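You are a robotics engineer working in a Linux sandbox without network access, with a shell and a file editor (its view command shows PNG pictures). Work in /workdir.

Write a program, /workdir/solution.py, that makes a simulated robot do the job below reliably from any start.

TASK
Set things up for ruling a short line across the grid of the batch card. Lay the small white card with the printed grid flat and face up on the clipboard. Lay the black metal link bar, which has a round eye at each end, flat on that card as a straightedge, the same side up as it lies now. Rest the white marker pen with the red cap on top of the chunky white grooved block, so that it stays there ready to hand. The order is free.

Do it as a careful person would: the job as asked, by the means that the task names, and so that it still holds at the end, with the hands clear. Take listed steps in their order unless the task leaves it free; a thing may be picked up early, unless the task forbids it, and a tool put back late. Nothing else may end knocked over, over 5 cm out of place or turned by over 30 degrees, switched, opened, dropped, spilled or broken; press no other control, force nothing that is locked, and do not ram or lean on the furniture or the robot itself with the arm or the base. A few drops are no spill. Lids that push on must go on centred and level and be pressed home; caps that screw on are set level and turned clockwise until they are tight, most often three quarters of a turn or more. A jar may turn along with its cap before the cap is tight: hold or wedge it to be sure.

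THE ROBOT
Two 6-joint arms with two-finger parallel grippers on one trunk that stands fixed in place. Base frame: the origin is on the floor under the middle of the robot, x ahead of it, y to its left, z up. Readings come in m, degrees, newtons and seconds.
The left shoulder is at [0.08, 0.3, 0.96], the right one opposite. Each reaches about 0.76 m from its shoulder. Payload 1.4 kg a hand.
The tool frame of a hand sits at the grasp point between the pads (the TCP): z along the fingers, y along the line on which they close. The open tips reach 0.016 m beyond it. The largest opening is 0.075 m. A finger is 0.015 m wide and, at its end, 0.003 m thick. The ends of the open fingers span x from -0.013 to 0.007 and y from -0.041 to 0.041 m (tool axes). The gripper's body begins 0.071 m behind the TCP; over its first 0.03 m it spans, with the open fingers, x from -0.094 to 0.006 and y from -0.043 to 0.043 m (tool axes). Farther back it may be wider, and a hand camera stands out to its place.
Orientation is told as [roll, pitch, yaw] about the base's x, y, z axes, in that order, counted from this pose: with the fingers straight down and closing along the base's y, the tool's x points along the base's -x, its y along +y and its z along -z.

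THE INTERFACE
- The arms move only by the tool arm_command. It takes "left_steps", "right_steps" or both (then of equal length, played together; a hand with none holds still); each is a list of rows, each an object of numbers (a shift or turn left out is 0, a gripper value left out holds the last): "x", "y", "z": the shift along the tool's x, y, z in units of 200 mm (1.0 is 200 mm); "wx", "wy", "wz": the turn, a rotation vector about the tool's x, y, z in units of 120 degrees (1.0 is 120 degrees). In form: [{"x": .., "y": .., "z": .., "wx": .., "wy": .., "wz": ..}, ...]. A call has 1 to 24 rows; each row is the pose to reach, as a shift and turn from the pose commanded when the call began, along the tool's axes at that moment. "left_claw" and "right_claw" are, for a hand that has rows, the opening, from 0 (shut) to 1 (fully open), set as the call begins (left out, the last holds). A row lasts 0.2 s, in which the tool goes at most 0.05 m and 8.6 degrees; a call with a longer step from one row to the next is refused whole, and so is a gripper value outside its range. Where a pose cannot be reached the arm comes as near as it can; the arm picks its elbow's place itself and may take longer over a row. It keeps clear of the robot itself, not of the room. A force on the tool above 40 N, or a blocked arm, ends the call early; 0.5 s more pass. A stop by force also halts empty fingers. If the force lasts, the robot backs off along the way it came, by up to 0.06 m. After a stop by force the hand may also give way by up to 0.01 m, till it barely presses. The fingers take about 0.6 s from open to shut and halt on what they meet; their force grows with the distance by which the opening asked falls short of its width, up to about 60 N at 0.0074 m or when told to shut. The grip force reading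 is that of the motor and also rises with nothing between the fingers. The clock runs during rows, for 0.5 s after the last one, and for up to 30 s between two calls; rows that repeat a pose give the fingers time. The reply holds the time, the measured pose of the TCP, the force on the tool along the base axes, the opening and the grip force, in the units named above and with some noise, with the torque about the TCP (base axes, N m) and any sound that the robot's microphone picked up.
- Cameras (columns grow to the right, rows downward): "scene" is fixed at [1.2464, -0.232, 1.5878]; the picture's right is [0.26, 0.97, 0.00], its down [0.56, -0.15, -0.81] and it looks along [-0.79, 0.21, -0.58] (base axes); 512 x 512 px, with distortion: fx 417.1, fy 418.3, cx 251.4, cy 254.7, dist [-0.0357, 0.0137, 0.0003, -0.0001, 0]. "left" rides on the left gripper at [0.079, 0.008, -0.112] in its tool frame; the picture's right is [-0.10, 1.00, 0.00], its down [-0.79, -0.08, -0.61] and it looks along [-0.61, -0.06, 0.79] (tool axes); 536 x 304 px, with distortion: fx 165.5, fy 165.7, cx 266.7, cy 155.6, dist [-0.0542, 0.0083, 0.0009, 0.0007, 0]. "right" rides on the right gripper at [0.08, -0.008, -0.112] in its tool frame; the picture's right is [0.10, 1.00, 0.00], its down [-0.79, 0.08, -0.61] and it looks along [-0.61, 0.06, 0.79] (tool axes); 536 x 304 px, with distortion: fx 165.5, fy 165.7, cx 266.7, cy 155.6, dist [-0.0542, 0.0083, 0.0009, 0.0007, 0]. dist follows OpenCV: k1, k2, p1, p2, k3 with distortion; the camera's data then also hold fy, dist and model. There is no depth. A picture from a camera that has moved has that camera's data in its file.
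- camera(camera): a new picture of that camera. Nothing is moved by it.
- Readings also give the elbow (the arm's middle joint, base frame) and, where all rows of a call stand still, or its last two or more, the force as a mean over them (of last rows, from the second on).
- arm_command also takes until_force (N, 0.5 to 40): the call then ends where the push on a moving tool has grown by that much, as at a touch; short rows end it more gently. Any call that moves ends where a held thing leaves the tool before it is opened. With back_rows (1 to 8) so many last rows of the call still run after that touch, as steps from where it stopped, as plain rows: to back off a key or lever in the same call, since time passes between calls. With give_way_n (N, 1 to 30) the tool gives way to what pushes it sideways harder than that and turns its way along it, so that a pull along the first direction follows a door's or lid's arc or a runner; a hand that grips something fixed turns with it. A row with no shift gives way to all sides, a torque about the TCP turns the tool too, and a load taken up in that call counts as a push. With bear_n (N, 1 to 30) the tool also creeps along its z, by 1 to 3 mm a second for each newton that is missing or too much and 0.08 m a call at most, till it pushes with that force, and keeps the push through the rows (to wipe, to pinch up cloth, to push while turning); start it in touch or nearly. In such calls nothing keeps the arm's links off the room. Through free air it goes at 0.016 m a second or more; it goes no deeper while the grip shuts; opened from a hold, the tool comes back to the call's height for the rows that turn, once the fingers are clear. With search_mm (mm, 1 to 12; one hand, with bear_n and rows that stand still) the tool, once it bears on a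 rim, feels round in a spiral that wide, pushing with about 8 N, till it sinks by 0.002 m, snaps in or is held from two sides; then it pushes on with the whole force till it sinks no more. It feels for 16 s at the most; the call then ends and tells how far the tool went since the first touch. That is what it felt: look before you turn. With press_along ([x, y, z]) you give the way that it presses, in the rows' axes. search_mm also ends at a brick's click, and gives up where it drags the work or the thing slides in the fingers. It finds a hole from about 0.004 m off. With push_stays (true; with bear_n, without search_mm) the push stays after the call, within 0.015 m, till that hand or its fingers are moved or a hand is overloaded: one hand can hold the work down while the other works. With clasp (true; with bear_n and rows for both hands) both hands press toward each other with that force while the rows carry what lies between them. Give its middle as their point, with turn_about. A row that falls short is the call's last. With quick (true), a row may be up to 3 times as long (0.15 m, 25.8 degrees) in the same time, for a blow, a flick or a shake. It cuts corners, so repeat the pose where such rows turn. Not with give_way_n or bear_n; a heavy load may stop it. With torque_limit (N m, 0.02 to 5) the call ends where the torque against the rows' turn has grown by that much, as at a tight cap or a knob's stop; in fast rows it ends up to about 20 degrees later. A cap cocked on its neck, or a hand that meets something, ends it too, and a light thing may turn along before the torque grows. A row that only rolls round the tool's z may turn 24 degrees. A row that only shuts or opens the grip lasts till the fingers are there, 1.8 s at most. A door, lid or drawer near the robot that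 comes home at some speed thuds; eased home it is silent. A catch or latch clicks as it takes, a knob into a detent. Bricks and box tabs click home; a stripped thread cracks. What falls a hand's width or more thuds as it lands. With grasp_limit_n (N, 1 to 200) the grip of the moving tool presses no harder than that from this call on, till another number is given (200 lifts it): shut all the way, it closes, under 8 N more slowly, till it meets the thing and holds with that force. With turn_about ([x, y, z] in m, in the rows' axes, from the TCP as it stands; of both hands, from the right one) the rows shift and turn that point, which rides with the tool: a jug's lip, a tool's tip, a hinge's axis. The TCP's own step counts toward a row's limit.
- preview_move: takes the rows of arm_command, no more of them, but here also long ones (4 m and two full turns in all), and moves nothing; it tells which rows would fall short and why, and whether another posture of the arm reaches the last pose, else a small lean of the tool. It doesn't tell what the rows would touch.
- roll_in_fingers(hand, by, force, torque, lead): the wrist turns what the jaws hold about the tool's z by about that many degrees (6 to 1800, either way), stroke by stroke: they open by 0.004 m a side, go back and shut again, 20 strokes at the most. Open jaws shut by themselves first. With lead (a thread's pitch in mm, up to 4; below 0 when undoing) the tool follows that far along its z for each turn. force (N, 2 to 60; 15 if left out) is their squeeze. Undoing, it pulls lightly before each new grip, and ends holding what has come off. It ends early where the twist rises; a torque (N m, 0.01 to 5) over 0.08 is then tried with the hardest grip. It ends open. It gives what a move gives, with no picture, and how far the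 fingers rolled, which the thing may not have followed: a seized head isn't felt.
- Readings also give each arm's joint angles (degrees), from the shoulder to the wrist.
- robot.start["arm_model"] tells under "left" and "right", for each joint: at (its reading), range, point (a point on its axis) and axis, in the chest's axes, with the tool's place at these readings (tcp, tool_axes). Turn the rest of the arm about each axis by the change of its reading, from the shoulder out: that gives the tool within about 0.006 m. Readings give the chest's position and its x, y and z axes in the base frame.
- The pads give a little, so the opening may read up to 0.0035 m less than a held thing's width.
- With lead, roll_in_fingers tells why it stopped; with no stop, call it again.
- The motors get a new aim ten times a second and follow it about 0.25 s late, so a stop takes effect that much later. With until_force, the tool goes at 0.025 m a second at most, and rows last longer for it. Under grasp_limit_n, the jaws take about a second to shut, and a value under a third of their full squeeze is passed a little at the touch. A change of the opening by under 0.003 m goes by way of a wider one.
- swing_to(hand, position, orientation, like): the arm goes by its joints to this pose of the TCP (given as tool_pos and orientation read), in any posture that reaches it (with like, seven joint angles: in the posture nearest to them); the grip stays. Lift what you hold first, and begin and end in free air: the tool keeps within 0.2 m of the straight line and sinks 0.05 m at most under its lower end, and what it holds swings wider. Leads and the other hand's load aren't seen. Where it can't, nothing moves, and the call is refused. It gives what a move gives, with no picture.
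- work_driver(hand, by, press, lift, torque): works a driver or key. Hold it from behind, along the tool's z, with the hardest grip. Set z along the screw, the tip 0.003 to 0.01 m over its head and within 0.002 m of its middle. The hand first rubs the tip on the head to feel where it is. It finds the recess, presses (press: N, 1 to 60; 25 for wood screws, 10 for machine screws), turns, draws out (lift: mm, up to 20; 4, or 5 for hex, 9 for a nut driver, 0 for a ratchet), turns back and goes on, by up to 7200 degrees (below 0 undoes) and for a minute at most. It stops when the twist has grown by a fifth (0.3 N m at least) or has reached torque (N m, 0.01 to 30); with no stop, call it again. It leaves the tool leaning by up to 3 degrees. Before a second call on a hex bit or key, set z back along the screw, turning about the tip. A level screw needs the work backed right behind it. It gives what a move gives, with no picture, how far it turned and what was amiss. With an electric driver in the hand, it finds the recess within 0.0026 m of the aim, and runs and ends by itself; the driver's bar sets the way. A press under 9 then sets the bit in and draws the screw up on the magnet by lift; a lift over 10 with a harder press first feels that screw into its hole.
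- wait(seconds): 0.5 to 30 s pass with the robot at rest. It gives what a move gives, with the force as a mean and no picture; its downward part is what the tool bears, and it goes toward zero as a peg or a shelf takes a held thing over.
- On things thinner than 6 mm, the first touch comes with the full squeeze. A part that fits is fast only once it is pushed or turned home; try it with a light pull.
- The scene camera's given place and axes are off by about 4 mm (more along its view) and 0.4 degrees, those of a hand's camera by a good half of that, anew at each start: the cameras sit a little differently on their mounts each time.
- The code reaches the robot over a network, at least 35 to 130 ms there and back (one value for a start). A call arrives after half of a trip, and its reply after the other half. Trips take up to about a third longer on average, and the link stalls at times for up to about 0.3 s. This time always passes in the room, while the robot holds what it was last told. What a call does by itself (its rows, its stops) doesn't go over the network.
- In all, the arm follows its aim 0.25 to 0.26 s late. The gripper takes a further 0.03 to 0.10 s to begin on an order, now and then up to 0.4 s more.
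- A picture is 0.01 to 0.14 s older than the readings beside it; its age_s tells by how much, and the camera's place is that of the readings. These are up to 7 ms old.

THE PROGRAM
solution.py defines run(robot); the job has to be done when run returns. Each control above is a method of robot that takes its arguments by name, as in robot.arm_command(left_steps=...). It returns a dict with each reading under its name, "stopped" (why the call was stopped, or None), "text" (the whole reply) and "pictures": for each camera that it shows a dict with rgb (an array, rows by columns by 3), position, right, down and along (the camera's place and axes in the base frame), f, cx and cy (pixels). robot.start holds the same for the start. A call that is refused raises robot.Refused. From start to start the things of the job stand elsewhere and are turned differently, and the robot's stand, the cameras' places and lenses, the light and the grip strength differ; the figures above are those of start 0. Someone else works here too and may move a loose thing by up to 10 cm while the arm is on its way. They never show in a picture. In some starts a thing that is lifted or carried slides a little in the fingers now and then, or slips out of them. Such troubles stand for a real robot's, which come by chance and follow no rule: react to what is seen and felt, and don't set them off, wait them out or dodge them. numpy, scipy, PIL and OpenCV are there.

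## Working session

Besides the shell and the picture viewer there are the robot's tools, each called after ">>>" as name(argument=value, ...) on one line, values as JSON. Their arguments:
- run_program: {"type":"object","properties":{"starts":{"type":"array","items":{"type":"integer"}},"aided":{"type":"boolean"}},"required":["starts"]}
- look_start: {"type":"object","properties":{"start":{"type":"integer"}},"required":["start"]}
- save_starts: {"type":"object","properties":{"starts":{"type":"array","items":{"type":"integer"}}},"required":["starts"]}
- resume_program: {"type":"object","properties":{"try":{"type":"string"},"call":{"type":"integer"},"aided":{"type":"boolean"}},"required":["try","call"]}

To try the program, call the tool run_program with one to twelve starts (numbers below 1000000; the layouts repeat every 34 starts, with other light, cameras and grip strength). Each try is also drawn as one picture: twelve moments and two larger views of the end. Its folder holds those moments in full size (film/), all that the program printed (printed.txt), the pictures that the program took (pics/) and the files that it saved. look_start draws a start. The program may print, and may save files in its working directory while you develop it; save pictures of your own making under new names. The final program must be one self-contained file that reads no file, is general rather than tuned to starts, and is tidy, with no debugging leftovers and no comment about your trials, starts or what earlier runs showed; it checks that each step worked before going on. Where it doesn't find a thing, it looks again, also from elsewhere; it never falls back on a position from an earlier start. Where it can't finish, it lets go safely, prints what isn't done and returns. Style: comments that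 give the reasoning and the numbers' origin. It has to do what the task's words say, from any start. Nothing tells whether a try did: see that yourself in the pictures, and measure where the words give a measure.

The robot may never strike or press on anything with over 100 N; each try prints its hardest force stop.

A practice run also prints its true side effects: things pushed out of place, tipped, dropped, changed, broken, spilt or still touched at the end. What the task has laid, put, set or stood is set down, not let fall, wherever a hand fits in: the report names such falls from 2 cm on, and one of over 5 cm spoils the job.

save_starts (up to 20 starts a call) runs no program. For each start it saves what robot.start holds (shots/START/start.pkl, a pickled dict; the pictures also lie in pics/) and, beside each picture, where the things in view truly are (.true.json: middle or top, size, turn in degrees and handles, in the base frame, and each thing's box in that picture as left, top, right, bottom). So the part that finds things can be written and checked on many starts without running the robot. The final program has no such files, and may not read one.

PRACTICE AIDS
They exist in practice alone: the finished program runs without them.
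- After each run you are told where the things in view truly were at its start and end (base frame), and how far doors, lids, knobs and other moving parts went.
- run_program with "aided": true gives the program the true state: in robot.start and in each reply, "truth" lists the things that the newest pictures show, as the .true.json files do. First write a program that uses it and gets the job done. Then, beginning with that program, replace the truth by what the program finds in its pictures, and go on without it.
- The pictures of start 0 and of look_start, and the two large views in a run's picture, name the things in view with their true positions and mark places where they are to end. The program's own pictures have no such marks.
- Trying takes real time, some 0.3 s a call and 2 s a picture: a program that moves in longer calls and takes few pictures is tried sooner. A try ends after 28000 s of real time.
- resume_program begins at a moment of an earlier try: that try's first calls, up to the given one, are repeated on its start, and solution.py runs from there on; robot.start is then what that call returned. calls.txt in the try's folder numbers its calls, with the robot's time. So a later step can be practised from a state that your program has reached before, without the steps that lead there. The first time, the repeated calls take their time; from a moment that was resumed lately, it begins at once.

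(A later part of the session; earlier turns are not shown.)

```bash
cd /workdir && sed -n 1,620p final.py
```

```text
"""Set things up for ruling a line: the batch card on the clipboard, the link bar on the card,
and the marker pen on the grooved block.

Things are found by fitting their outlines and contrasts to the pictures. The same fits to the
bench, the clipboard and the block tell how far each hand really is from its readings. The right
hand slides the card over the bench's edge, pinches it there and lays it on the clipboard; the left
hand then moves the link and the marker. Every step begins with a new look, and a part of the job
counts as done only once it has been seen to be done.
"""
from functools import partial

import cv2
import numpy as np
from scipy.ndimage import maximum_filter
from scipy.spatial.transform import Rotation

# ------------------------------------------------------------------------------------------
# Poses: 4 x 4 matrices, in metres and degrees. All helpers work on whole stacks of them.
# ------------------------------------------------------------------------------------------


def shift(x=0.0, y=0.0, z=0.0):
    x, y, z = np.broadcast_arrays(x, y, z)
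    pose = np.tile(np.eye(4), x.shape + (1, 1))
    pose[..., :3, 3] = np.stack([x, y, z], -1)
    return pose


def turn(axis, degrees):
    angle = np.radians(degrees)
    i, j = {"x": (1, 2), "y": (2, 0), "z": (0, 1)}[axis]
    pose = np.tile(np.eye(4), angle.shape + (1, 1))
    pose[..., i, i] = pose[..., j, j] = np.cos(angle)
    pose[..., j, i], pose[..., i, j] = np.sin(angle), -np.sin(angle)
    return pose


def spin(vector):
    """The turn by a rotation vector."""
    poses = np.tile(np.eye(4), (np.size(vector) // 3, 1, 1))
    poses[:, :3, :3] = Rotation.from_rotvec(np.reshape(vector, (-1, 3)), degrees=True).as_matrix()
    return poses.reshape(np.shape(vector)[:-1] + (4, 4))


def lying(x, y, z, yaw):
    return shift(x, y, z) @ turn("z", yaw)


def place(pose):
    return pose[..., :3, 3]


def yaw_of(pose):
    return np.degrees(np.arctan2(pose[..., 1, 0], pose[..., 0, 0]))


def apply(pose, points):
    return np.asarray(points) @ np.swapaxes(pose[..., :3, :3], -1, -2) + pose[..., None, :3, 3]


def difference(to, start):
    """Shift and rotation vector, both in base axes, that lead from one pose to another."""
    way, rotation = place(to) - place(start), to[..., :3, :3] @ np.swapaxes(start[..., :3, :3], -1, -2)
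    vector = Rotation.from_matrix(rotation.reshape(-1, 3, 3)).as_rotvec(degrees=True)
    return np.concatenate([way, vector.reshape(way.shape)], -1)


def moved(pose, change):
    """The pose after such a difference: it turns about its own origin."""
    result = spin(change[..., 3:]) @ pose
    result[..., :3, 3] = place(pose) + change[..., :3]
    return result


def apart(one, other):
    """How far apart two poses are; a degree counts as 1.5 mm, as at the end of a hand-sized thing."""
    return norm(difference(one, other) * np.repeat([1, 0.0015], 3), axis=-1)


def wrap(degrees, period=360):
    return (degrees + period / 2) % period - period / 2


def lack(value, wanted, unit):
    """A cost for falling short of what is wanted: 1 at one unit short, 4 at two."""
    return (np.maximum(wanted - value, 0) / unit)**2


def grid(*axes):
    """All combinations of the given values, one to a row."""
    return np.stack(np.meshgrid(*axes, indexing="ij"), -1).reshape(-1, len(axes)).astype(float)


inverse, norm = np.linalg.inv, np.linalg.norm

# ------------------------------------------------------------------------------------------
# The arm. Lengths and joint ranges are those of robot.start["arm_model"].
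# ------------------------------------------------------------------------------------------

DOWN = turn("y", 180)                # the tool at orientation [0, 0, 0]
ARM_FOOT = {"left": (0.06, 0.3, 0.96), "right": (0.06, -0.3, 0.96)}    # on the first axis
SHOULDER, UPPER_ARM, FOREARM, WRIST = 0.02, 0.264, 0.2522, 0.074
ELBOW_STRAIGHT = 13.76               # the elbow's reading when the arm is stretched
WRIST_TO_TCP = (0.044, 0.0, 0.1663)
HOME = np.array([0, 8, 118, 54, 0, 0])                   # elbow bent, fingers straight down
JOINT_LIMITS = np.array([148, 118, 175, 88, 88, 118])    # of each range, the end that the arm can come near


def joints(hand, pose):
    """The six joint angles for a tool pose, and the reach that the arm has to spare there."""
    wrist = place(pose) - pose[..., :3, :3] @ WRIST_TO_TCP - ARM_FOOT[hand]
    swivel = np.arctan2(wrist[..., 1], wrist[..., 0])
    in_plane = turn("z", -np.degrees(swivel)) @ pose
    pitch = np.arctan2(in_plane[..., 0, 2], in_plane[..., 2, 2]) % (2 * np.pi)
    side = np.arcsin(np.clip(in_plane[..., 1, 2], -1, 1))
    rest = turn("y", 180 - np.degrees(pitch)) @ in_plane
    roll = np.arctan2(rest[..., 0, 1], -rest[..., 0, 0])
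    out = np.hypot(wrist[..., 0], wrist[..., 1]) - SHOULDER - WRIST * np.sin(pitch)
    up = wrist[..., 2] - WRIST * np.cos(pitch)
    span = np.hypot(out, up)
    bend = np.arccos(np.clip((span**2 - UPPER_ARM**2 - FOREARM**2) / (2 * UPPER_ARM * FOREARM), -1, 1))
    lift = np.arctan2(out, up) - np.arctan2(FOREARM * np.sin(bend), UPPER_ARM + FOREARM * np.cos(bend))
    elbow = bend + np.radians(ELBOW_STRAIGHT)
    angles = np.stack([swivel, lift, elbow, pitch - lift - elbow, side, roll], -1)
    return np.degrees(angles), UPPER_ARM + FOREARM - span


def tool_pose(hand, angles):
    swivel, lift, elbow, pitch, side, roll = np.moveaxis(angles, -1, 0)
    return (shift(*ARM_FOOT[hand]) @ turn("z", swivel) @ shift(x=SHOULDER)
            @ turn("y", lift) @ shift(z=UPPER_ARM)
            @ turn("y", elbow - ELBOW_STRAIGHT) @ shift(z=FOREARM)
            @ turn("y", pitch + ELBOW_STRAIGHT) @ shift(z=WRIST)
            @ turn("x", -side) @ turn("z", roll) @ shift(*WRIST_TO_TCP))


def heading_to(hand, point):
    return np.degrees(np.arctan2(point[1] - ARM_FOOT[hand][1], point[0] - ARM_FOOT[hand][0]))


def pointing(heading, tilt, roll=0.0):
    """Fingers tilted from straight down toward a heading, then rolled about themselves."""
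    return turn("z", heading) @ turn("y", -np.asarray(tilt)) @ DOWN @ turn("z", roll)


def read_pose(reply, hand):
    roll, pitch, yaw = reply[hand + "_orientation"]
    return shift(*reply[hand + "_tool_pos"]) @ turn("z", yaw) @ turn("y", pitch) @ turn("x", roll) @ DOWN


# ------------------------------------------------------------------------------------------
# What the things look like. Sizes are in mm, measured on rectified pictures, in each thing's
# own frame: origin under its middle, x along its length, z up.
# ------------------------------------------------------------------------------------------

LIGHT, RED, INK = range(3)           # the layers that View makes of a picture


def line(a, b, spacing=10.0):
    """Evenly spread points between two ends."""
    a, b = np.array(a, float), np.array(b, float)
    count = max(1, round(norm(b - a) / spacing))
    return a + np.outer((np.arange(count) + 0.5) / count, b - a)


def rectangle(x0, x1, y0, y1, z):
    return [(x0, y0, z), (x1, y0, z), (x1, y1, z), (x0, y1, z), (x0, y0, z)]


def arc(x, radius, z, first=0, last=360, y=0):
    angles = np.radians(np.linspace(first, last, round((last - first) / 36) + 1))
    return [(x + radius * np.cos(a), y + radius * np.sin(a), z) for a in angles]


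class Shape:
    """Edges, and pairs of point sets that differ in one layer of the picture."""

    def __init__(self, radius, edge_share=0.5, knob=()):
        self.radius, self.edge_share = radius / 1000, edge_share
        self.knob = np.float32(knob) / 1000      # a ball (x, y, z, radius) that hides lower parts
        self.edges = np.zeros((0, 10), np.float32)
        self.contrasts = []

    def edge(self, corners, sign, layer=LIGHT, spacing=10.0, round_by=0.0, half_height=0.0):
        """An outline, anticlockwise. sign: +1 if the layer is higher inside, -1 if lower, 0 if
        either. For a rod (round_by) or an upright wall (half_height) give the middle line:
        where the outline is seen then depends on the viewpoint."""
        for a, b in zip(corners, corners[1:]):
            along = np.subtract(b, a) / norm(np.subtract(b, a))
            rows = [[*point / 1000, *along, round_by / 1000, half_height / 1000, sign, layer]
                    for point in line(a, b, spacing)]
            self.edges = np.vstack([self.edges, np.float32(rows)])

    def contrast(self, layer, high, low, full, ratio=1, broad=True):
        """The layer is higher at the high points than ratio times at the low ones; full is the
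        difference that counts in full. Broad contrasts show even from a few mm off."""
        self.contrasts.append((layer, np.float32(high) / 1000, np.float32(low) / 1000, full, ratio, broad))

    def past_knob(self, points, poses):
        """1 for each point that the knob leaves in sight of a camera at the origin, else 0."""
        if not len(self.knob):
            return np.ones(len(points), np.float32)
        rays, knob = apply(poses, points), apply(poses, self.knob[None, :3])
        share = np.minimum((rays * knob).sum(-1, keepdims=True) / (rays * rays).sum(-1, keepdims=True), 1)
        return np.float32((norm(rays * share - knob, axis=-1) > self.knob[3]) | (points[:, 2] > self.knob[2]))


def bench_shape():
    """The origin is the front left corner of the top. The red tag and the black sensor box
    give a hold along the front edge, which looks the same everywhere. The next bench's edge,
    parallel to the left one, tells the height of a camera that looks along both."""
    shape = Shape(600)
    for y0, y1 in ((0, -420), (-590, -1100)):
        shape.edge([(0, y0, 0), (0, y1, 0)], +1, spacing=14)
        shape.edge([(0, y0, -38.6), (0, y1, -38.6)], 0, spacing=35)
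    shape.edge([(500, 0, 0), (0, 0, 0)], +1, spacing=18)
    shape.edge([(120, 84.3, 0), (500, 84.3, 0)], +1, spacing=18)
    tag = [(15, 1), (-10, 1), (-30, -10), (-45, -27)]
    shape.edge([(x, -426, z) for x, z in tag], +1, RED, spacing=7)
    shape.edge([(x, -585, z) for x, z in tag[::-1]], +1, RED, spacing=7)
    shape.edge(rectangle(167, 211, -767, -723, 7), -1, spacing=14, half_height=7)
    for inside, outside in ((-436, -416), (-575, -595)):
        shape.contrast(RED, grid([-12, -4], inside, 0), grid([-12, -4], outside, 0), 0.4)
    shape.contrast(LIGHT, grid(8, [-30, -90, -330, -400, -620, -700, -800], 0),
                   grid(-6, [-30, -90, -330, -400, -620, -700, -800], 0), 0.6)
    return shape


def clipboard_shape():
    """An A4 sheet in a dark border, with the clip at +y and the print on the -x half."""
    shape = Shape(170)
    shape.edge(rectangle(-105.5, 105.5, -148.7, 148.7, 4), +1, spacing=13)
    for side in (-1, 1):
        shape.contrast(LIGHT, grid(side * 99, [-120, 0, 120], 4), grid(side * 110, [-120, 0, 120], 4), 0.8)
    shape.contrast(LIGHT, grid([-80, 80], [-139, 139], 4), grid([-80, 80], [-152, 156], 4), 0.8)
    rows = range(-110, 110, 11)
    shape.contrast(INK, grid(range(-85, -25, 6), rows, 4), grid(range(15, 50, 6), rows, 4), 0.04, broad=False)
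    clip = range(-45, 46, 6)
    shape.contrast(INK, grid(clip, range(120, 141, 5), 8), grid(clip, range(-138, -119, 5), 4), 0.1, broad=False)
    return shape


def block_shape():
    """Two end pieces with two screws each; between them, past the cross grooves, a low lane
    on the -y side and two steps on the +y side."""
    shape = Shape(110)
    for face in ((56, 109, -40, 40, 58), (-109, -56, -40, 40, 58), (-39, 39, -40, -8, 57),
                 (-41, 41, -3.5, 40, 65), (-18.5, 18.5, 12, 40, 71)):
        shape.edge(rectangle(*face), 0, spacing=12)
    for end in (-1, 1):
        top = np.vstack([grid([end * 66, end * 80], [-27, 0, 27], 58), grid(end * 95, [-10, 10], 58)])
        shape.contrast(LIGHT, top, grid(end * 48, [-30, -15, 0, 15, 30], 57), 0.15)
        for y in (-26, 26):
            shape.edge(arc(end * 95.3, 4, 58, y=y)[::2], -1)
            shape.contrast(INK, [(end * 95.3, y, 58)], top[top[:, 1] * y >= 0], 0.2, ratio=4)
    return shape


def card_shape():
    """The heading tells the card from other paper; its edges hardly show on the clipboard."""
    shape = Shape(55, edge_share=0.3)
    shape.edge(rectangle(-63.5, 63.5, -38, 38, 1.5), +1)
    letters = [[(-39, 17), (-39, 26.4), (-32, 26), (-32, 22), (-38, 21.7), (-31, 20.5), (-31.5, 17.3), (-39, 17)],
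               [(-27.7, 16), (-23, 27), (-18.3, 16)], [(-26, 19.5), (-20, 19.5)],
               [(-17.5, 26.4), (-8.3, 26.4)], [(-13, 26), (-13, 16)],
               [(3, 24.5), (-1.3, 26.6), (-5, 25), (-6, 21.6), (-5, 18.2), (-1.3, 16.7), (3, 18.8)],
               [(6.9, 16), (6.9, 27)], [(14.8, 16), (14.8, 27)], [(7, 21.7), (14.8, 21.7)],
               [(28.3, 16), (28.3, 27), (22.8, 19), (30.5, 19)], [(37.6, 16), (37.6, 27), (32.1, 19), (39.8, 19)]]
    strokes = np.vstack([line((*a, 1.5), (*b, 1.5), 2.5) for path in letters for a, b in zip(path, path[1:])])
    band = grid(np.arange(-43, 43.1, 1.5), [13.5, 17, 20, 23, 26, 29.5], 1.5)
    gaps = band[norm(band[:, None] - strokes, axis=2).min(1) > 2.4]
    margin = np.vstack([grid([-30, 0, 30], [33.5, 4, -13, -31], 1.5), grid([-51, 51], [21.5, -13], 1.5)])
    rules = np.array([8.4, 0, -8.4, -16.8, -25.2])
    for xs in ([-36, -30, -23], [-13, -5, 7, 13], [27, 32, 37]):
        shape.contrast(INK, grid(xs, 21.5, 1.5), margin, 0.08, ratio=2.5)
    for x0, x1 in ((-45, -17), (-17, 12), (12, 45)):
        shape.contrast(INK, *[p[(p[:, 0] >= x0) & (p[:, 0] < x1)] for p in (strokes, gaps)], 0.2, broad=False)
    shape.contrast(INK, grid(range(-50, 51, 20), rules, 1.5), grid(range(-50, 51, 20), rules - 4.2, 1.5),
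                   0.04, broad=False)
    return shape


def dark_bar(shape, z):
    """Add the tests for a black shank at this height, with lighter ground beside it and past its small end."""
    shank = grid([-26, -14, -2, 10], 0, z)
    for ground in (grid([-32, -18, -4, 10], -24, z - 4), grid([-32, -18, -4, 10], 24, z - 4),
                   arc(-48.5, 28, 7, 126, 234)):
        shape.contrast(LIGHT, ground, shank, 0.8)
    return shank


def free_ends(shape):
    """Add the tests that tell a link without its pale bush from a stretch of a long dark border."""
    for ground, eye in (((73, 0, 16), (50, 0, 16)), ((-70, 0, 11), (-52, 0, 11))):
        shape.contrast(LIGHT, [ground], [eye], 0.6)


LINK_OUTLINE = arc(-48.5, 11.2, 7, 50, 310) + [(27, -10.7, 7)] + arc(43, 16.4, 7, -135, 135) + [(-38, 7.7, 7)]


def link_shape():
    """The pale bush stands out of the big eye at +x, on the side that has to stay up."""
    shape = Shape(55, knob=(43, 0, 20.5, 12.5))
    shape.edge(LINK_OUTLINE, -1, spacing=7, half_height=6.7)
    for x, wall, top, ring, hole in ((43, 16, 25.3, 12, 4.8), (-48.5, 11, 14, 8.5, 3.8)):
        shape.edge([(x, 0, 1), (x, 0, 13), (x, 0, 1)], -1, spacing=6, round_by=wall)
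        shape.edge(arc(x, ring, top), +1)
        shape.edge(arc(x, hole, top)[::2], -1)
    black = np.vstack([dark_bar(shape, 12), arc(43, 14.5, 5)[1:]])
    shape.contrast(LIGHT, arc(43, 8, 25.3)[1::2], black, 1.0)
< truncated lines 311-382 >
... np.log((red + green) / 2 + 15)
        redness = np.clip((red - np.maximum(green, blue)) / (red + 25), 0, 1)
        ink = np.minimum(cv2.morphologyEx(light, cv2.MORPH_BLACKHAT, np.ones((11, 11))), 0.7)
        self.layers = [light, redness, ink]
        self.soft_layers = [cv2.GaussianBlur(layer, (0, 0), 1.2) for layer in self.layers]
        self.slopes = cv2.merge([cv2.Sobel(layer, -1, *order) / 8
                                 for layer in (light, redness) for order in ((1, 0), (0, 1))])
        self.soft_slopes = 2 * cv2.GaussianBlur(self.slopes, (0, 0), 2.5)
        self.clear = np.zeros(light.shape, np.float32)       # 1 where nothing known is in the way
        self.clear[3:-3, 3:-3] = 1

    def darker_than(self, ground):
        """The same view with only what is darker than this light layer, on plain white."""
        grey = 270 * np.exp(np.minimum(self.layers[LIGHT] - ground, 0)) - 15
        view = View({**self.picture, "rgb": cv2.merge([grey] * 3)})
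        view.pose = self.pose
        return view

    def pixels(self, points):
        (fx, fy, cx, cy), (k1, k2, p1, p2) = self.lens, self.distortion
        depth = np.maximum(points[..., 2], 1e-3)
        x, y = points[..., 0] / depth, points[..., 1] / depth
        r2 = np.minimum(x * x + y * y, 5)        # beyond the picture's corners the model fails
        gain = 1 + r2 * (k1 + k2 * r2) + 2 * (p1 * y + p2 * x)
        return np.stack([fx * (x * gain + p2 * r2) + cx, fy * (y * gain + p1 * r2) + cy], -1).clip(-3e3, 3e3)

    @staticmethod
    def sample(image, pixels):
        spots = np.float32(pixels).reshape(-1, pixels.shape[-2], 2)
        return cv2.remap(image, spots, None, cv2.INTER_LINEAR).reshape(pixels.shape[:-1] + image.shape[2:])

    def without(self, points, clear):
        """A mask, less what a convex body covers."""
        points = points[points[:, 2] > 0.4 * norm(points[:, :2], axis=1)]
        if not len(points):
            return clear
        hull = cv2.convexHull(np.int32(self.pixels(points)))
        return cv2.polylines(cv2.fillConvexPoly(clear.copy(), hull, 0), [hull], True, 0, 4)

    def outline(self, edges, poses):
        """Where the edge points are seen, and their outward normals in the picture."""
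        poses = np.float32(poses)
        points, up = apply(poses, edges[:, :3]), poses[..., None, :3, 2]
        normals = np.cross(points, edges[:, 3:6] @ np.swapaxes(poses[..., :3, :3], -1, -2))
        normals /= norm(normals, axis=-1, keepdims=True) + 1e-9
        points += normals * edges[:, 6:7] + up * edges[:, 7:8] * np.sign((normals * up).sum(-1, keepdims=True))
        return self.pixels(points), normals[..., :2] / (norm(normals[..., :2], axis=-1, keepdims=True) + 1e-9)

    def inward_slope(self, edges, pixels, normals, soft=False):
        """The rise of each edge's layer per pixel toward the inside, and the square of its whole slope."""
        slopes = self.sample(self.soft_slopes if soft else self.slopes, pixels)
        across, down = (np.where(edges[:, 9] == RED, slopes[..., 2 + i], slopes[..., i]) for i in (0, 1))
        return -across * normals[..., 0] - down * normals[..., 1], across * across + down * down + 1e-9

    def edge_strength(self, edges, pixels, normals, soft=False):
        """0 to 1 for each point: is there an edge of the right kind and direction?"""
        inward, whole = self.inward_slope(edges, pixels, normals, soft)
        inward = np.where(edges[:, 8] == 0, abs(inward), np.maximum(inward * edges[:, 8], 0))
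        # 3 % a pixel is about twice the grain; the power halves the score at 24 degrees off.
        return inward / (inward + 0.03) * np.square(np.square(inward * inward / whole))

    def score(self, shape, poses, clear, stage):
        """How well a shape fits at each pose, up to 1. Stage 0 tests only the broad contrasts,
        stage 1 everything in the softened picture, stage 2 everything in the sharp one.
        What is hidden counts as a poor fit, but not as evidence against."""
        hidden, poses, terms = 0.25, np.float32(poses), []
        for layer, high, low, full, ratio, broad in shape.contrasts:
            if broad or stage:
                means, scatter, shown = [], 0, 1
                for points in (high, low):
                    pixels = self.pixels(apply(poses, points))
                    seen = self.sample(clear, pixels) * shape.past_knob(points, poses)
                    values = self.sample((self.layers if stage == 2 else self.soft_layers)[layer], pixels)
                    shares = seen / (seen.sum(-1, keepdims=True) + 1e-6)
                    means.append((values * shares).sum(-1))
                    scatter += np.sqrt((np.square(values - means[-1][:, None]) * shares).sum(-1))
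                    shown = np.minimum(shown, 2.5 * seen.mean(-1))
                # In clutter the points of one set differ as much as the two sets do.
                term = np.tanh(1.5 * (means[0] - ratio * means[1]) / np.hypot(full, (0.6, 1, 1.3)[stage] * scatter))
                terms.append(shown * term + (1 - shown) * hidden)
        # A geometric mean, so that one failed test outweighs several passed by chance.
        contrast = np.exp(np.log(np.maximum(terms, 0) + 0.1 + 0.07 * np.minimum(terms, 0)).mean(0)) - 0.1
        if not stage:
            return contrast
        pixels, normals = self.outline(shape.edges, poses)
        seen = self.sample(clear, pixels)
        edges = self.edge_strength(shape.edges, pixels, normals, stage == 1) * seen + (1 - seen) * hidden
        counted = shape.past_knob(shape.edges[:, :3], poses)
        return shape.edge_share * (edges * counted).sum(-1) / counted.sum(-1) + (1 - shape.edge_share) * contrast

    def search(self, shape, pose_at, low, high, clear):
        """The best (score, pose in the base frame) among pose_at(*shifts, angle) with arguments
        from low to high. The peaks of a 6 mm grid are climbed in ever finer steps."""
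        to_camera = inverse(self.pose)
        mm = np.array([0.001] * (len(low) - 1) + [np.degrees(0.0013 / shape.radius)])

        def rate(spots, stage):
            flat = spots.reshape(-1, len(mm))
            parts = [self.score(shape, to_camera @ pose_at(*flat[i:i + 4000].T), clear, stage)
                     for i in range(0, len(flat), 4000)]
            return np.concatenate(parts).reshape(spots.shape[:-1])

        axes = [np.linspace(a, b, round((b - a) / step) + 1) for a, b, step in zip(low, high, 6 * mm)]
        spots = np.stack(np.meshgrid(*axes), -1)
        few = spots[..., 0].size < 2000          # then the costly test can be afforded at once
        scores = rate(spots, int(few))
        peaks = few | (scores == maximum_filter(scores, 3, mode="nearest"))
        spots, scores = spots[peaks], scores[peaks]
        steps = grid(*np.outer(mm, [0, -1, 1]))
        rounds = ([(20, 3, 1), (10, 2, 1), (8, 1.5, 2)] if few else
                  [(300, 3, 0), (60, 3, 1), (30, 3, 1), (15, 2, 1), (15, 1.5, 2)])
        for keep, step, stage in rounds + [(6, 1.5, 2), (4, 1, 2), (3, 1, 2), (2, 0.5, 2)]:
            spots = spots[np.argsort(-scores)[:keep]]
            if keep in (30, 15):                 # most shapes fit nearly as well end for end
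                spots = np.vstack([spots, spots[:3] + np.append(0 * mm[1:], 180)])
            trials = spots[:, None] + steps * step
            rated = rate(trials, stage)
            spots, scores = trials[np.arange(len(trials)), rated.argmax(1)], rated.max(1)
        return scores.max(), pose_at(*spots[scores.argmax(), :, None])[0]


# ------------------------------------------------------------------------------------------
# Where everything is
# ------------------------------------------------------------------------------------------

BENCH_TOP = 0.9
PAPER_TOP, BLOCK_TOP = 0.904, 0.958
HALF_SIZE = {"clipboard": (0.114, 0.16), "block": (0.109, 0.04), "card": (0.0635, 0.038),
             "link": (0.0595, 0.016), "marker": (0.0675, 0.01)}
HEIGHT = {"link": 0.026, "marker": 0.018}
# Scores just above those that other things reach by chance. An unlikely find needs more, as does
# a tipped link, which is no more than a dark bar; where a thing is well known to be, less will do.
GOOD_FIT = {"bench": 0.41, "clipboard": 0.57, "block": 0.64, "card": 0.59, "link": 0.64, "marker": 0.65}
DOUBT, FULL_TRUST = 0.07, 0.15
# Parts that hide a thing or look like it, as boxes in their landmark's frame.
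PARTS = {"block": ("block", (-0.107, -0.038, 0.012), (0.107, 0.038, 0.058)),
         "clip": ("clipboard", (-0.048, 0.122, 0.006), (0.048, 0.152, 0.018)),
         "link": ("link", (-0.058, -0.012, 0.002), (0.058, 0.012, 0.016)),
         "link's foot": ("link", (-0.055, -0.007, 0), (0.055, 0.007, 0.006)),
         "marker": ("marker", (-0.067, -0.011, 0), (0.067, 0.011, 0.009)),
         "sensor": ("bench", (0.169, -0.765, 0.005), (0.209, -0.725, 0.02)),
         "tag": ("bench", (-0.045, -0.585, -0.01), (0.012, -0.426, 0)),
         "rim": ("bench", (0, -0.3, -0.039), (0, 0, -0.008)),
         "coil": ("bench", (0.28, -0.7, 0), (0.6, -0.25, 0))}
IGNORED = {"block": [], "clipboard": ["block"], "card": ["block", "link", "clip", "tag", "sensor", "coil"],
           "link": ["block", "clip", "sensor", "rim", "coil"], "marker": ["block", "tag"]}
# The stretches of the bench, from its left end, that are searched one by one, and the one in
# which each thing is kept.
STRETCHES = [(-0.16, 0.006), (-0.3, -0.14), (-0.6, -0.28), (-0.86, -0.58)]
USUAL_STRETCH = {"link": 0, "marker": 0, "block": 1, "clipboard": 2, "card": 3}
# What belongs to the bench, as boxes measured from its front left corner.
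FURNITURE = [((0, -1.6, -0.04), (0.8, 0, 0)),                    # the top
             ((0.06, 0.084, -0.04), (0.8, 0.8, 0)),              # the next bench
             ((-0.02, 0.088, -0.9), (0.11, 0.16, 1.0)),          # the post with its pipe and hook
             ((-0.05, -0.585, -0.045), (0.018, -0.426, 0)),      # the red tag
             ((0.045, -1.2, 0), (0.4, -0.84, 0.2)),              # the clamping fixture
             ((0.16, -0.85, 0.1), (0.24, -0.81, 0.17)),          # its swing stop
             ((0.167, -0.767, 0), (0.211, -0.723, 0.022)),       # the sensor box
             ((0.28, -0.7, 0), (0.8, -0.2, 0.04))]               # the coil of cable
# What else a thing may lie on, as boxes in their landmark's frame, the lower ones first.
CLIP = (-0.052, 0.115, 0), (0.052, 0.16, 0.017)
SOLIDS = [("clipboard", (-0.114, -0.16, 0), (0.114, 0.16, 0.004)),
          ("clipboard", *CLIP),
          ("block", (-0.109, -0.04, 0), (0.109, 0.04, 0.058)),
          ("block", (-0.041, -0.003, 0), (0.041, 0.04, 0.065)),
          ("block", (-0.019, 0.008, 0), (0.019, 0.04, 0.071))]
NO_LOAD = np.zeros((0, 3))


def body(name):
    """Points all over the box that holds the link or the marker."""
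    x, y = HALF_SIZE[name]
    return grid(np.linspace(-x, x, 7), [-y, y], [0, HEIGHT[name]])


def finger_corners(width):
    """The two fingers, in tool axes: pyramids with flat inner faces, as the hand cameras show."""
    finger = np.array([(0.007, 0, 0.016), (0.007, 0.003, 0.016), (-0.01, 0, 0.01), (-0.07, 0, -0.06),
                       (0.009, 0, -0.062), (0.009, 0.022, -0.062), (-0.02, 0.022, -0.08)])
    return [(finger + (0, width / 2, 0)) * (1, side, 1) for side in (-1, 1)]


# What else of a hand is in the picture, for its own camera and for the scene camera.
PALM = [(x, side * y, z) for side in (-1, 1)
        for x, y, z in ((0.008, 0.046, -0.058), (-0.02, 0.06, -0.085), (-0.05, 0.06, -0.12))]
WHOLE_HAND = np.vstack([grid([-0.094, 0.006], [-0.045, 0.045], [-0.06, -0.24]), grid(0.09, [-0.03, 0.03], -0.112)])


class World:
    """A Kalman filter over the three large things and the errors of cameras and arms.

    The hands are several degrees from where they are read, which would be centimetres on the
    bench. So each picture is first fitted to the edges of bench, clipboard and block. An arm's
    error is modelled as joint offsets, large in the wrist, that leave the TCP's place nearly right
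    in the home posture; a shift of the camera on its mount; and a remainder (play, sag) that holds
    only near the posture in which it was seen."""

    SIZE = 51
    SLOTS = {"bench": slice(0, 3), "clipboard": slice(3, 6), "block": slice(6, 9),
             "scene": slice(9, 15), "left": slice(15, 33), "right": slice(33, SIZE)}
    JOINTS, SHIFT, MOUNT, REST = slice(0, 6), slice(6, 9), slice(9, 12), slice(12, 18)
    REMAINDER = np.array([0.0025] * 3 + [0.4] * 3)

    def __init__(self, robot):
        self.robot = robot
        self.state = np.zeros(self.SIZE)
        arm = [0.5] * 3 + [2.8] * 3 + [0.002] * 3 + [0.0025] * 3 + list(self.REMAINDER)    # the robot's stated errors
        self.spread = np.diag(np.square([0.0] * 9 + [0.005] * 3 + [0.4] * 3 + arm * 2))
        self.mounts = {hand: inverse(read_pose(robot.start, hand)) @ View(robot.start["pictures"][hand]).told
                       for hand in ARM_FOOT}
        self.reply = robot.start                 # the newest readings
        self.last_look = {}                      # hand: its read pose at its last picture
        self.things = {}                         # name: pose, as last seen
        self.loads = dict.fromkeys(ARM_FOOT, NO_LOAD)    # points of what each hand holds, in tool axes
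        self.forms = {name: name for name in HALF_SIZE}  # which of SHAPES each thing shows
        self.handled = set()                     # the things that the fingers have been at
        self.trust = {}                          # name: by how much a fit at that pose may fall short
        self.surplus = 0.0                       # by how much the latest find was better than a good fit
        self.near_misses = []                    # (shortfall, pose) of the fits that were not good enough
        self.background = None                   # the scene's lightness at the start, without the link
        self.lane_votes = 0.0
        self.random = np.random.default_rng(0)

    def nearness(self, hand, reading):
        """How much of the remainder still holds: it fades over 15 cm or 50 degrees."""
        change = difference(reading, self.last_look.get(hand, reading))
        return np.exp(-norm(change[..., :3], axis=-1) / 0.15 - norm(change[..., 3:], axis=-1) / 50)[..., None]

    def error(self, hand, reading, state):
        """What has to be added to a read pose to get the true one."""
        own, angles = state[..., self.SLOTS[hand]], joints(hand, reading)[0]
        error, at_home = (difference(tool_pose(hand, posture + own[..., self.JOINTS]), tool_pose(hand, posture))
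                          for posture in (angles, HOME))
        error[..., :3] += own[..., self.SHIFT] - at_home[..., :3]
        return error + own[..., self.REST] * self.nearness(hand, reading)

    def true_pose(self, hand, reading):
        return moved(reading, self.error(hand, reading, self.state))
```

```bash
cd /workdir && sed -n 305,385p final.py
```

```text
    for x, wall, top, ring, hole in ((43, 16, 25.3, 12, 4.8), (-48.5, 11, 14, 8.5, 3.8)):
        shape.edge([(x, 0, 1), (x, 0, 13), (x, 0, 1)], -1, spacing=6, round_by=wall)
        shape.edge(arc(x, ring, top), +1)
        shape.edge(arc(x, hole, top)[::2], -1)
    black = np.vstack([dark_bar(shape, 12), arc(43, 14.5, 5)[1:]])
    shape.contrast(LIGHT, arc(43, 8, 25.3)[1::2], black, 1.0)
    return shape


def link_on_edge_shape(side):
    """After a fall the link may stand on the rims of its eyes, with the bush toward side * y."""
    shape = Shape(55)
    for x0, x1, z, half in ((-54, -43, 11.2, 10.6), (-36, -5, 12.7, 8.4), (-5, 26, 14.5, 10), (35, 51, 16.4, 15.6)):
        shape.edge([(x0, -6.8, z), (x1, -6.8, z)], -1, spacing=8, half_height=half)
        shape.edge([(x1, 6.8, z), (x0, 6.8, z)], -1, spacing=8, half_height=half)
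    for x, y0, y1, z, radius, sign in ((-48.5, -6, 6, 11.2, 11.2, -1), (43, -6, 6, 16.4, 16.4, -1),
                                       (43, side * 9, side * 16, 16.4, 9, 0)):
        shape.edge([(x, y0, z), (x, y1, z), (x, y0, z)], sign, spacing=4 if sign else 2, round_by=radius)
    shape.edge([(37, side * 18.3, 16.4), (49, side * 18.3, 16.4)], 0, spacing=2, half_height=11.5)
    dark_bar(shape, 15)
    free_ends(shape)
    shape.contrast(LIGHT, grid([30, 43, 56], -side * 24, 16), grid([33, 43, 53], 0, [16, 26]), 0.6)
    return shape


def link_upside_down_shape():
    """Then it is black all over, and the bush raises the big eye by 11 mm."""
    shape = Shape(55)
    shape.edge([(x, y, z + 0.107 * (x + 60)) for x, y, z in LINK_OUTLINE], -1, spacing=7, half_height=6.7)
    dark_bar(shape, 16)
    free_ends(shape)
    shape.contrast(LIGHT, arc(43, 30, 20, -108, 108), arc(43, 11, 25)[1:], 0.8)
    return shape


def marker_shape():
    """A white barrel between the red cap at +x and a red plug."""
    shape = Shape(60)
    for x0, x1, radius, sign, layer, spacing in ((22, 62, 9.2, +1, RED, 5), (-67, -60, 8.2, +1, RED, 4),
                                                 (-58, 18, 8.2, 0, LIGHT, 10)):
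        shape.edge([(x0, 0, 9), (x1, 0, 9), (x0, 0, 9)], sign, layer, spacing, round_by=radius)
    for x, z, radius, way in ((21, 17, 0, -1), (-60, 17, 0, 1), (57.5, 9, 10.5, 1), (-59, 9, 10.5, -1)):
        shape.edge([(x, -4 * way, z), (x, 4 * way, z)], +1, RED, spacing=2.5, round_by=radius)
    cap, barrel = grid([32, 44, 56], 0, 14), grid([-46, -36, -6, 6], 0, 14)
    for side in (-1, 1):
        shape.contrast(RED, cap, cap + (0, side * 22, -3), 0.4)
    shape.contrast(RED, cap, np.vstack([barrel[2:], [(95, 0, 9)]]), 0.4)
    shape.contrast(RED, [(-64, 0, 15)], [(-46, 0, 14), (-64, 21, 11), (-64, -21, 11)], 0.25)
    shape.contrast(LIGHT, barrel, cap, 0.5)
    return shape


SHAPES = {"bench": bench_shape(), "clipboard": clipboard_shape(), "block": block_shape(),
          "card": card_shape(), "link": link_shape(), "marker": marker_shape(),
          "link, bush left": link_on_edge_shape(1), "link, bush right": link_on_edge_shape(-1),
          "link, bush down": link_upside_down_shape()}


# ------------------------------------------------------------------------------------------
# Pictures
# ------------------------------------------------------------------------------------------


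class View:
    """One picture. Poses given to its methods are in the camera's frame (right, down, along)."""

    def __init__(self, picture):
        self.picture = picture
        self.lens = [float(picture[key]) for key in ("f", "fy", "cx", "cy")]
        self.distortion = [float(value) for value in picture["dist"][:4]]
        self.told = np.eye(4)                    # the camera's pose as the robot reports it
        self.told[:3] = np.transpose([picture[key] for key in ("right", "down", "along", "position")])
        self.pose = self.told                    # and as World has corrected it
        rgb = cv2.GaussianBlur(np.float32(picture["rgb"]), (0, 0), 0.6)
        red, green, blue = cv2.split(rgb)
        # Ratios make all three layers the same in sun and shade. Blue is left out of the
        # lightness, so that the bench's blue rim is dark against its top.
        light = np.log((red + green) / 2 + 15)
        redness = np.clip((red - np.maximum(green, blue)) / (red + 25), 0, 1)
        ink = np.minimum(cv2.morphologyEx(light, cv2.MORPH_BLACKHAT, np.ones((11, 11))), 0.7)
        self.layers = [light, redness, ink]
```

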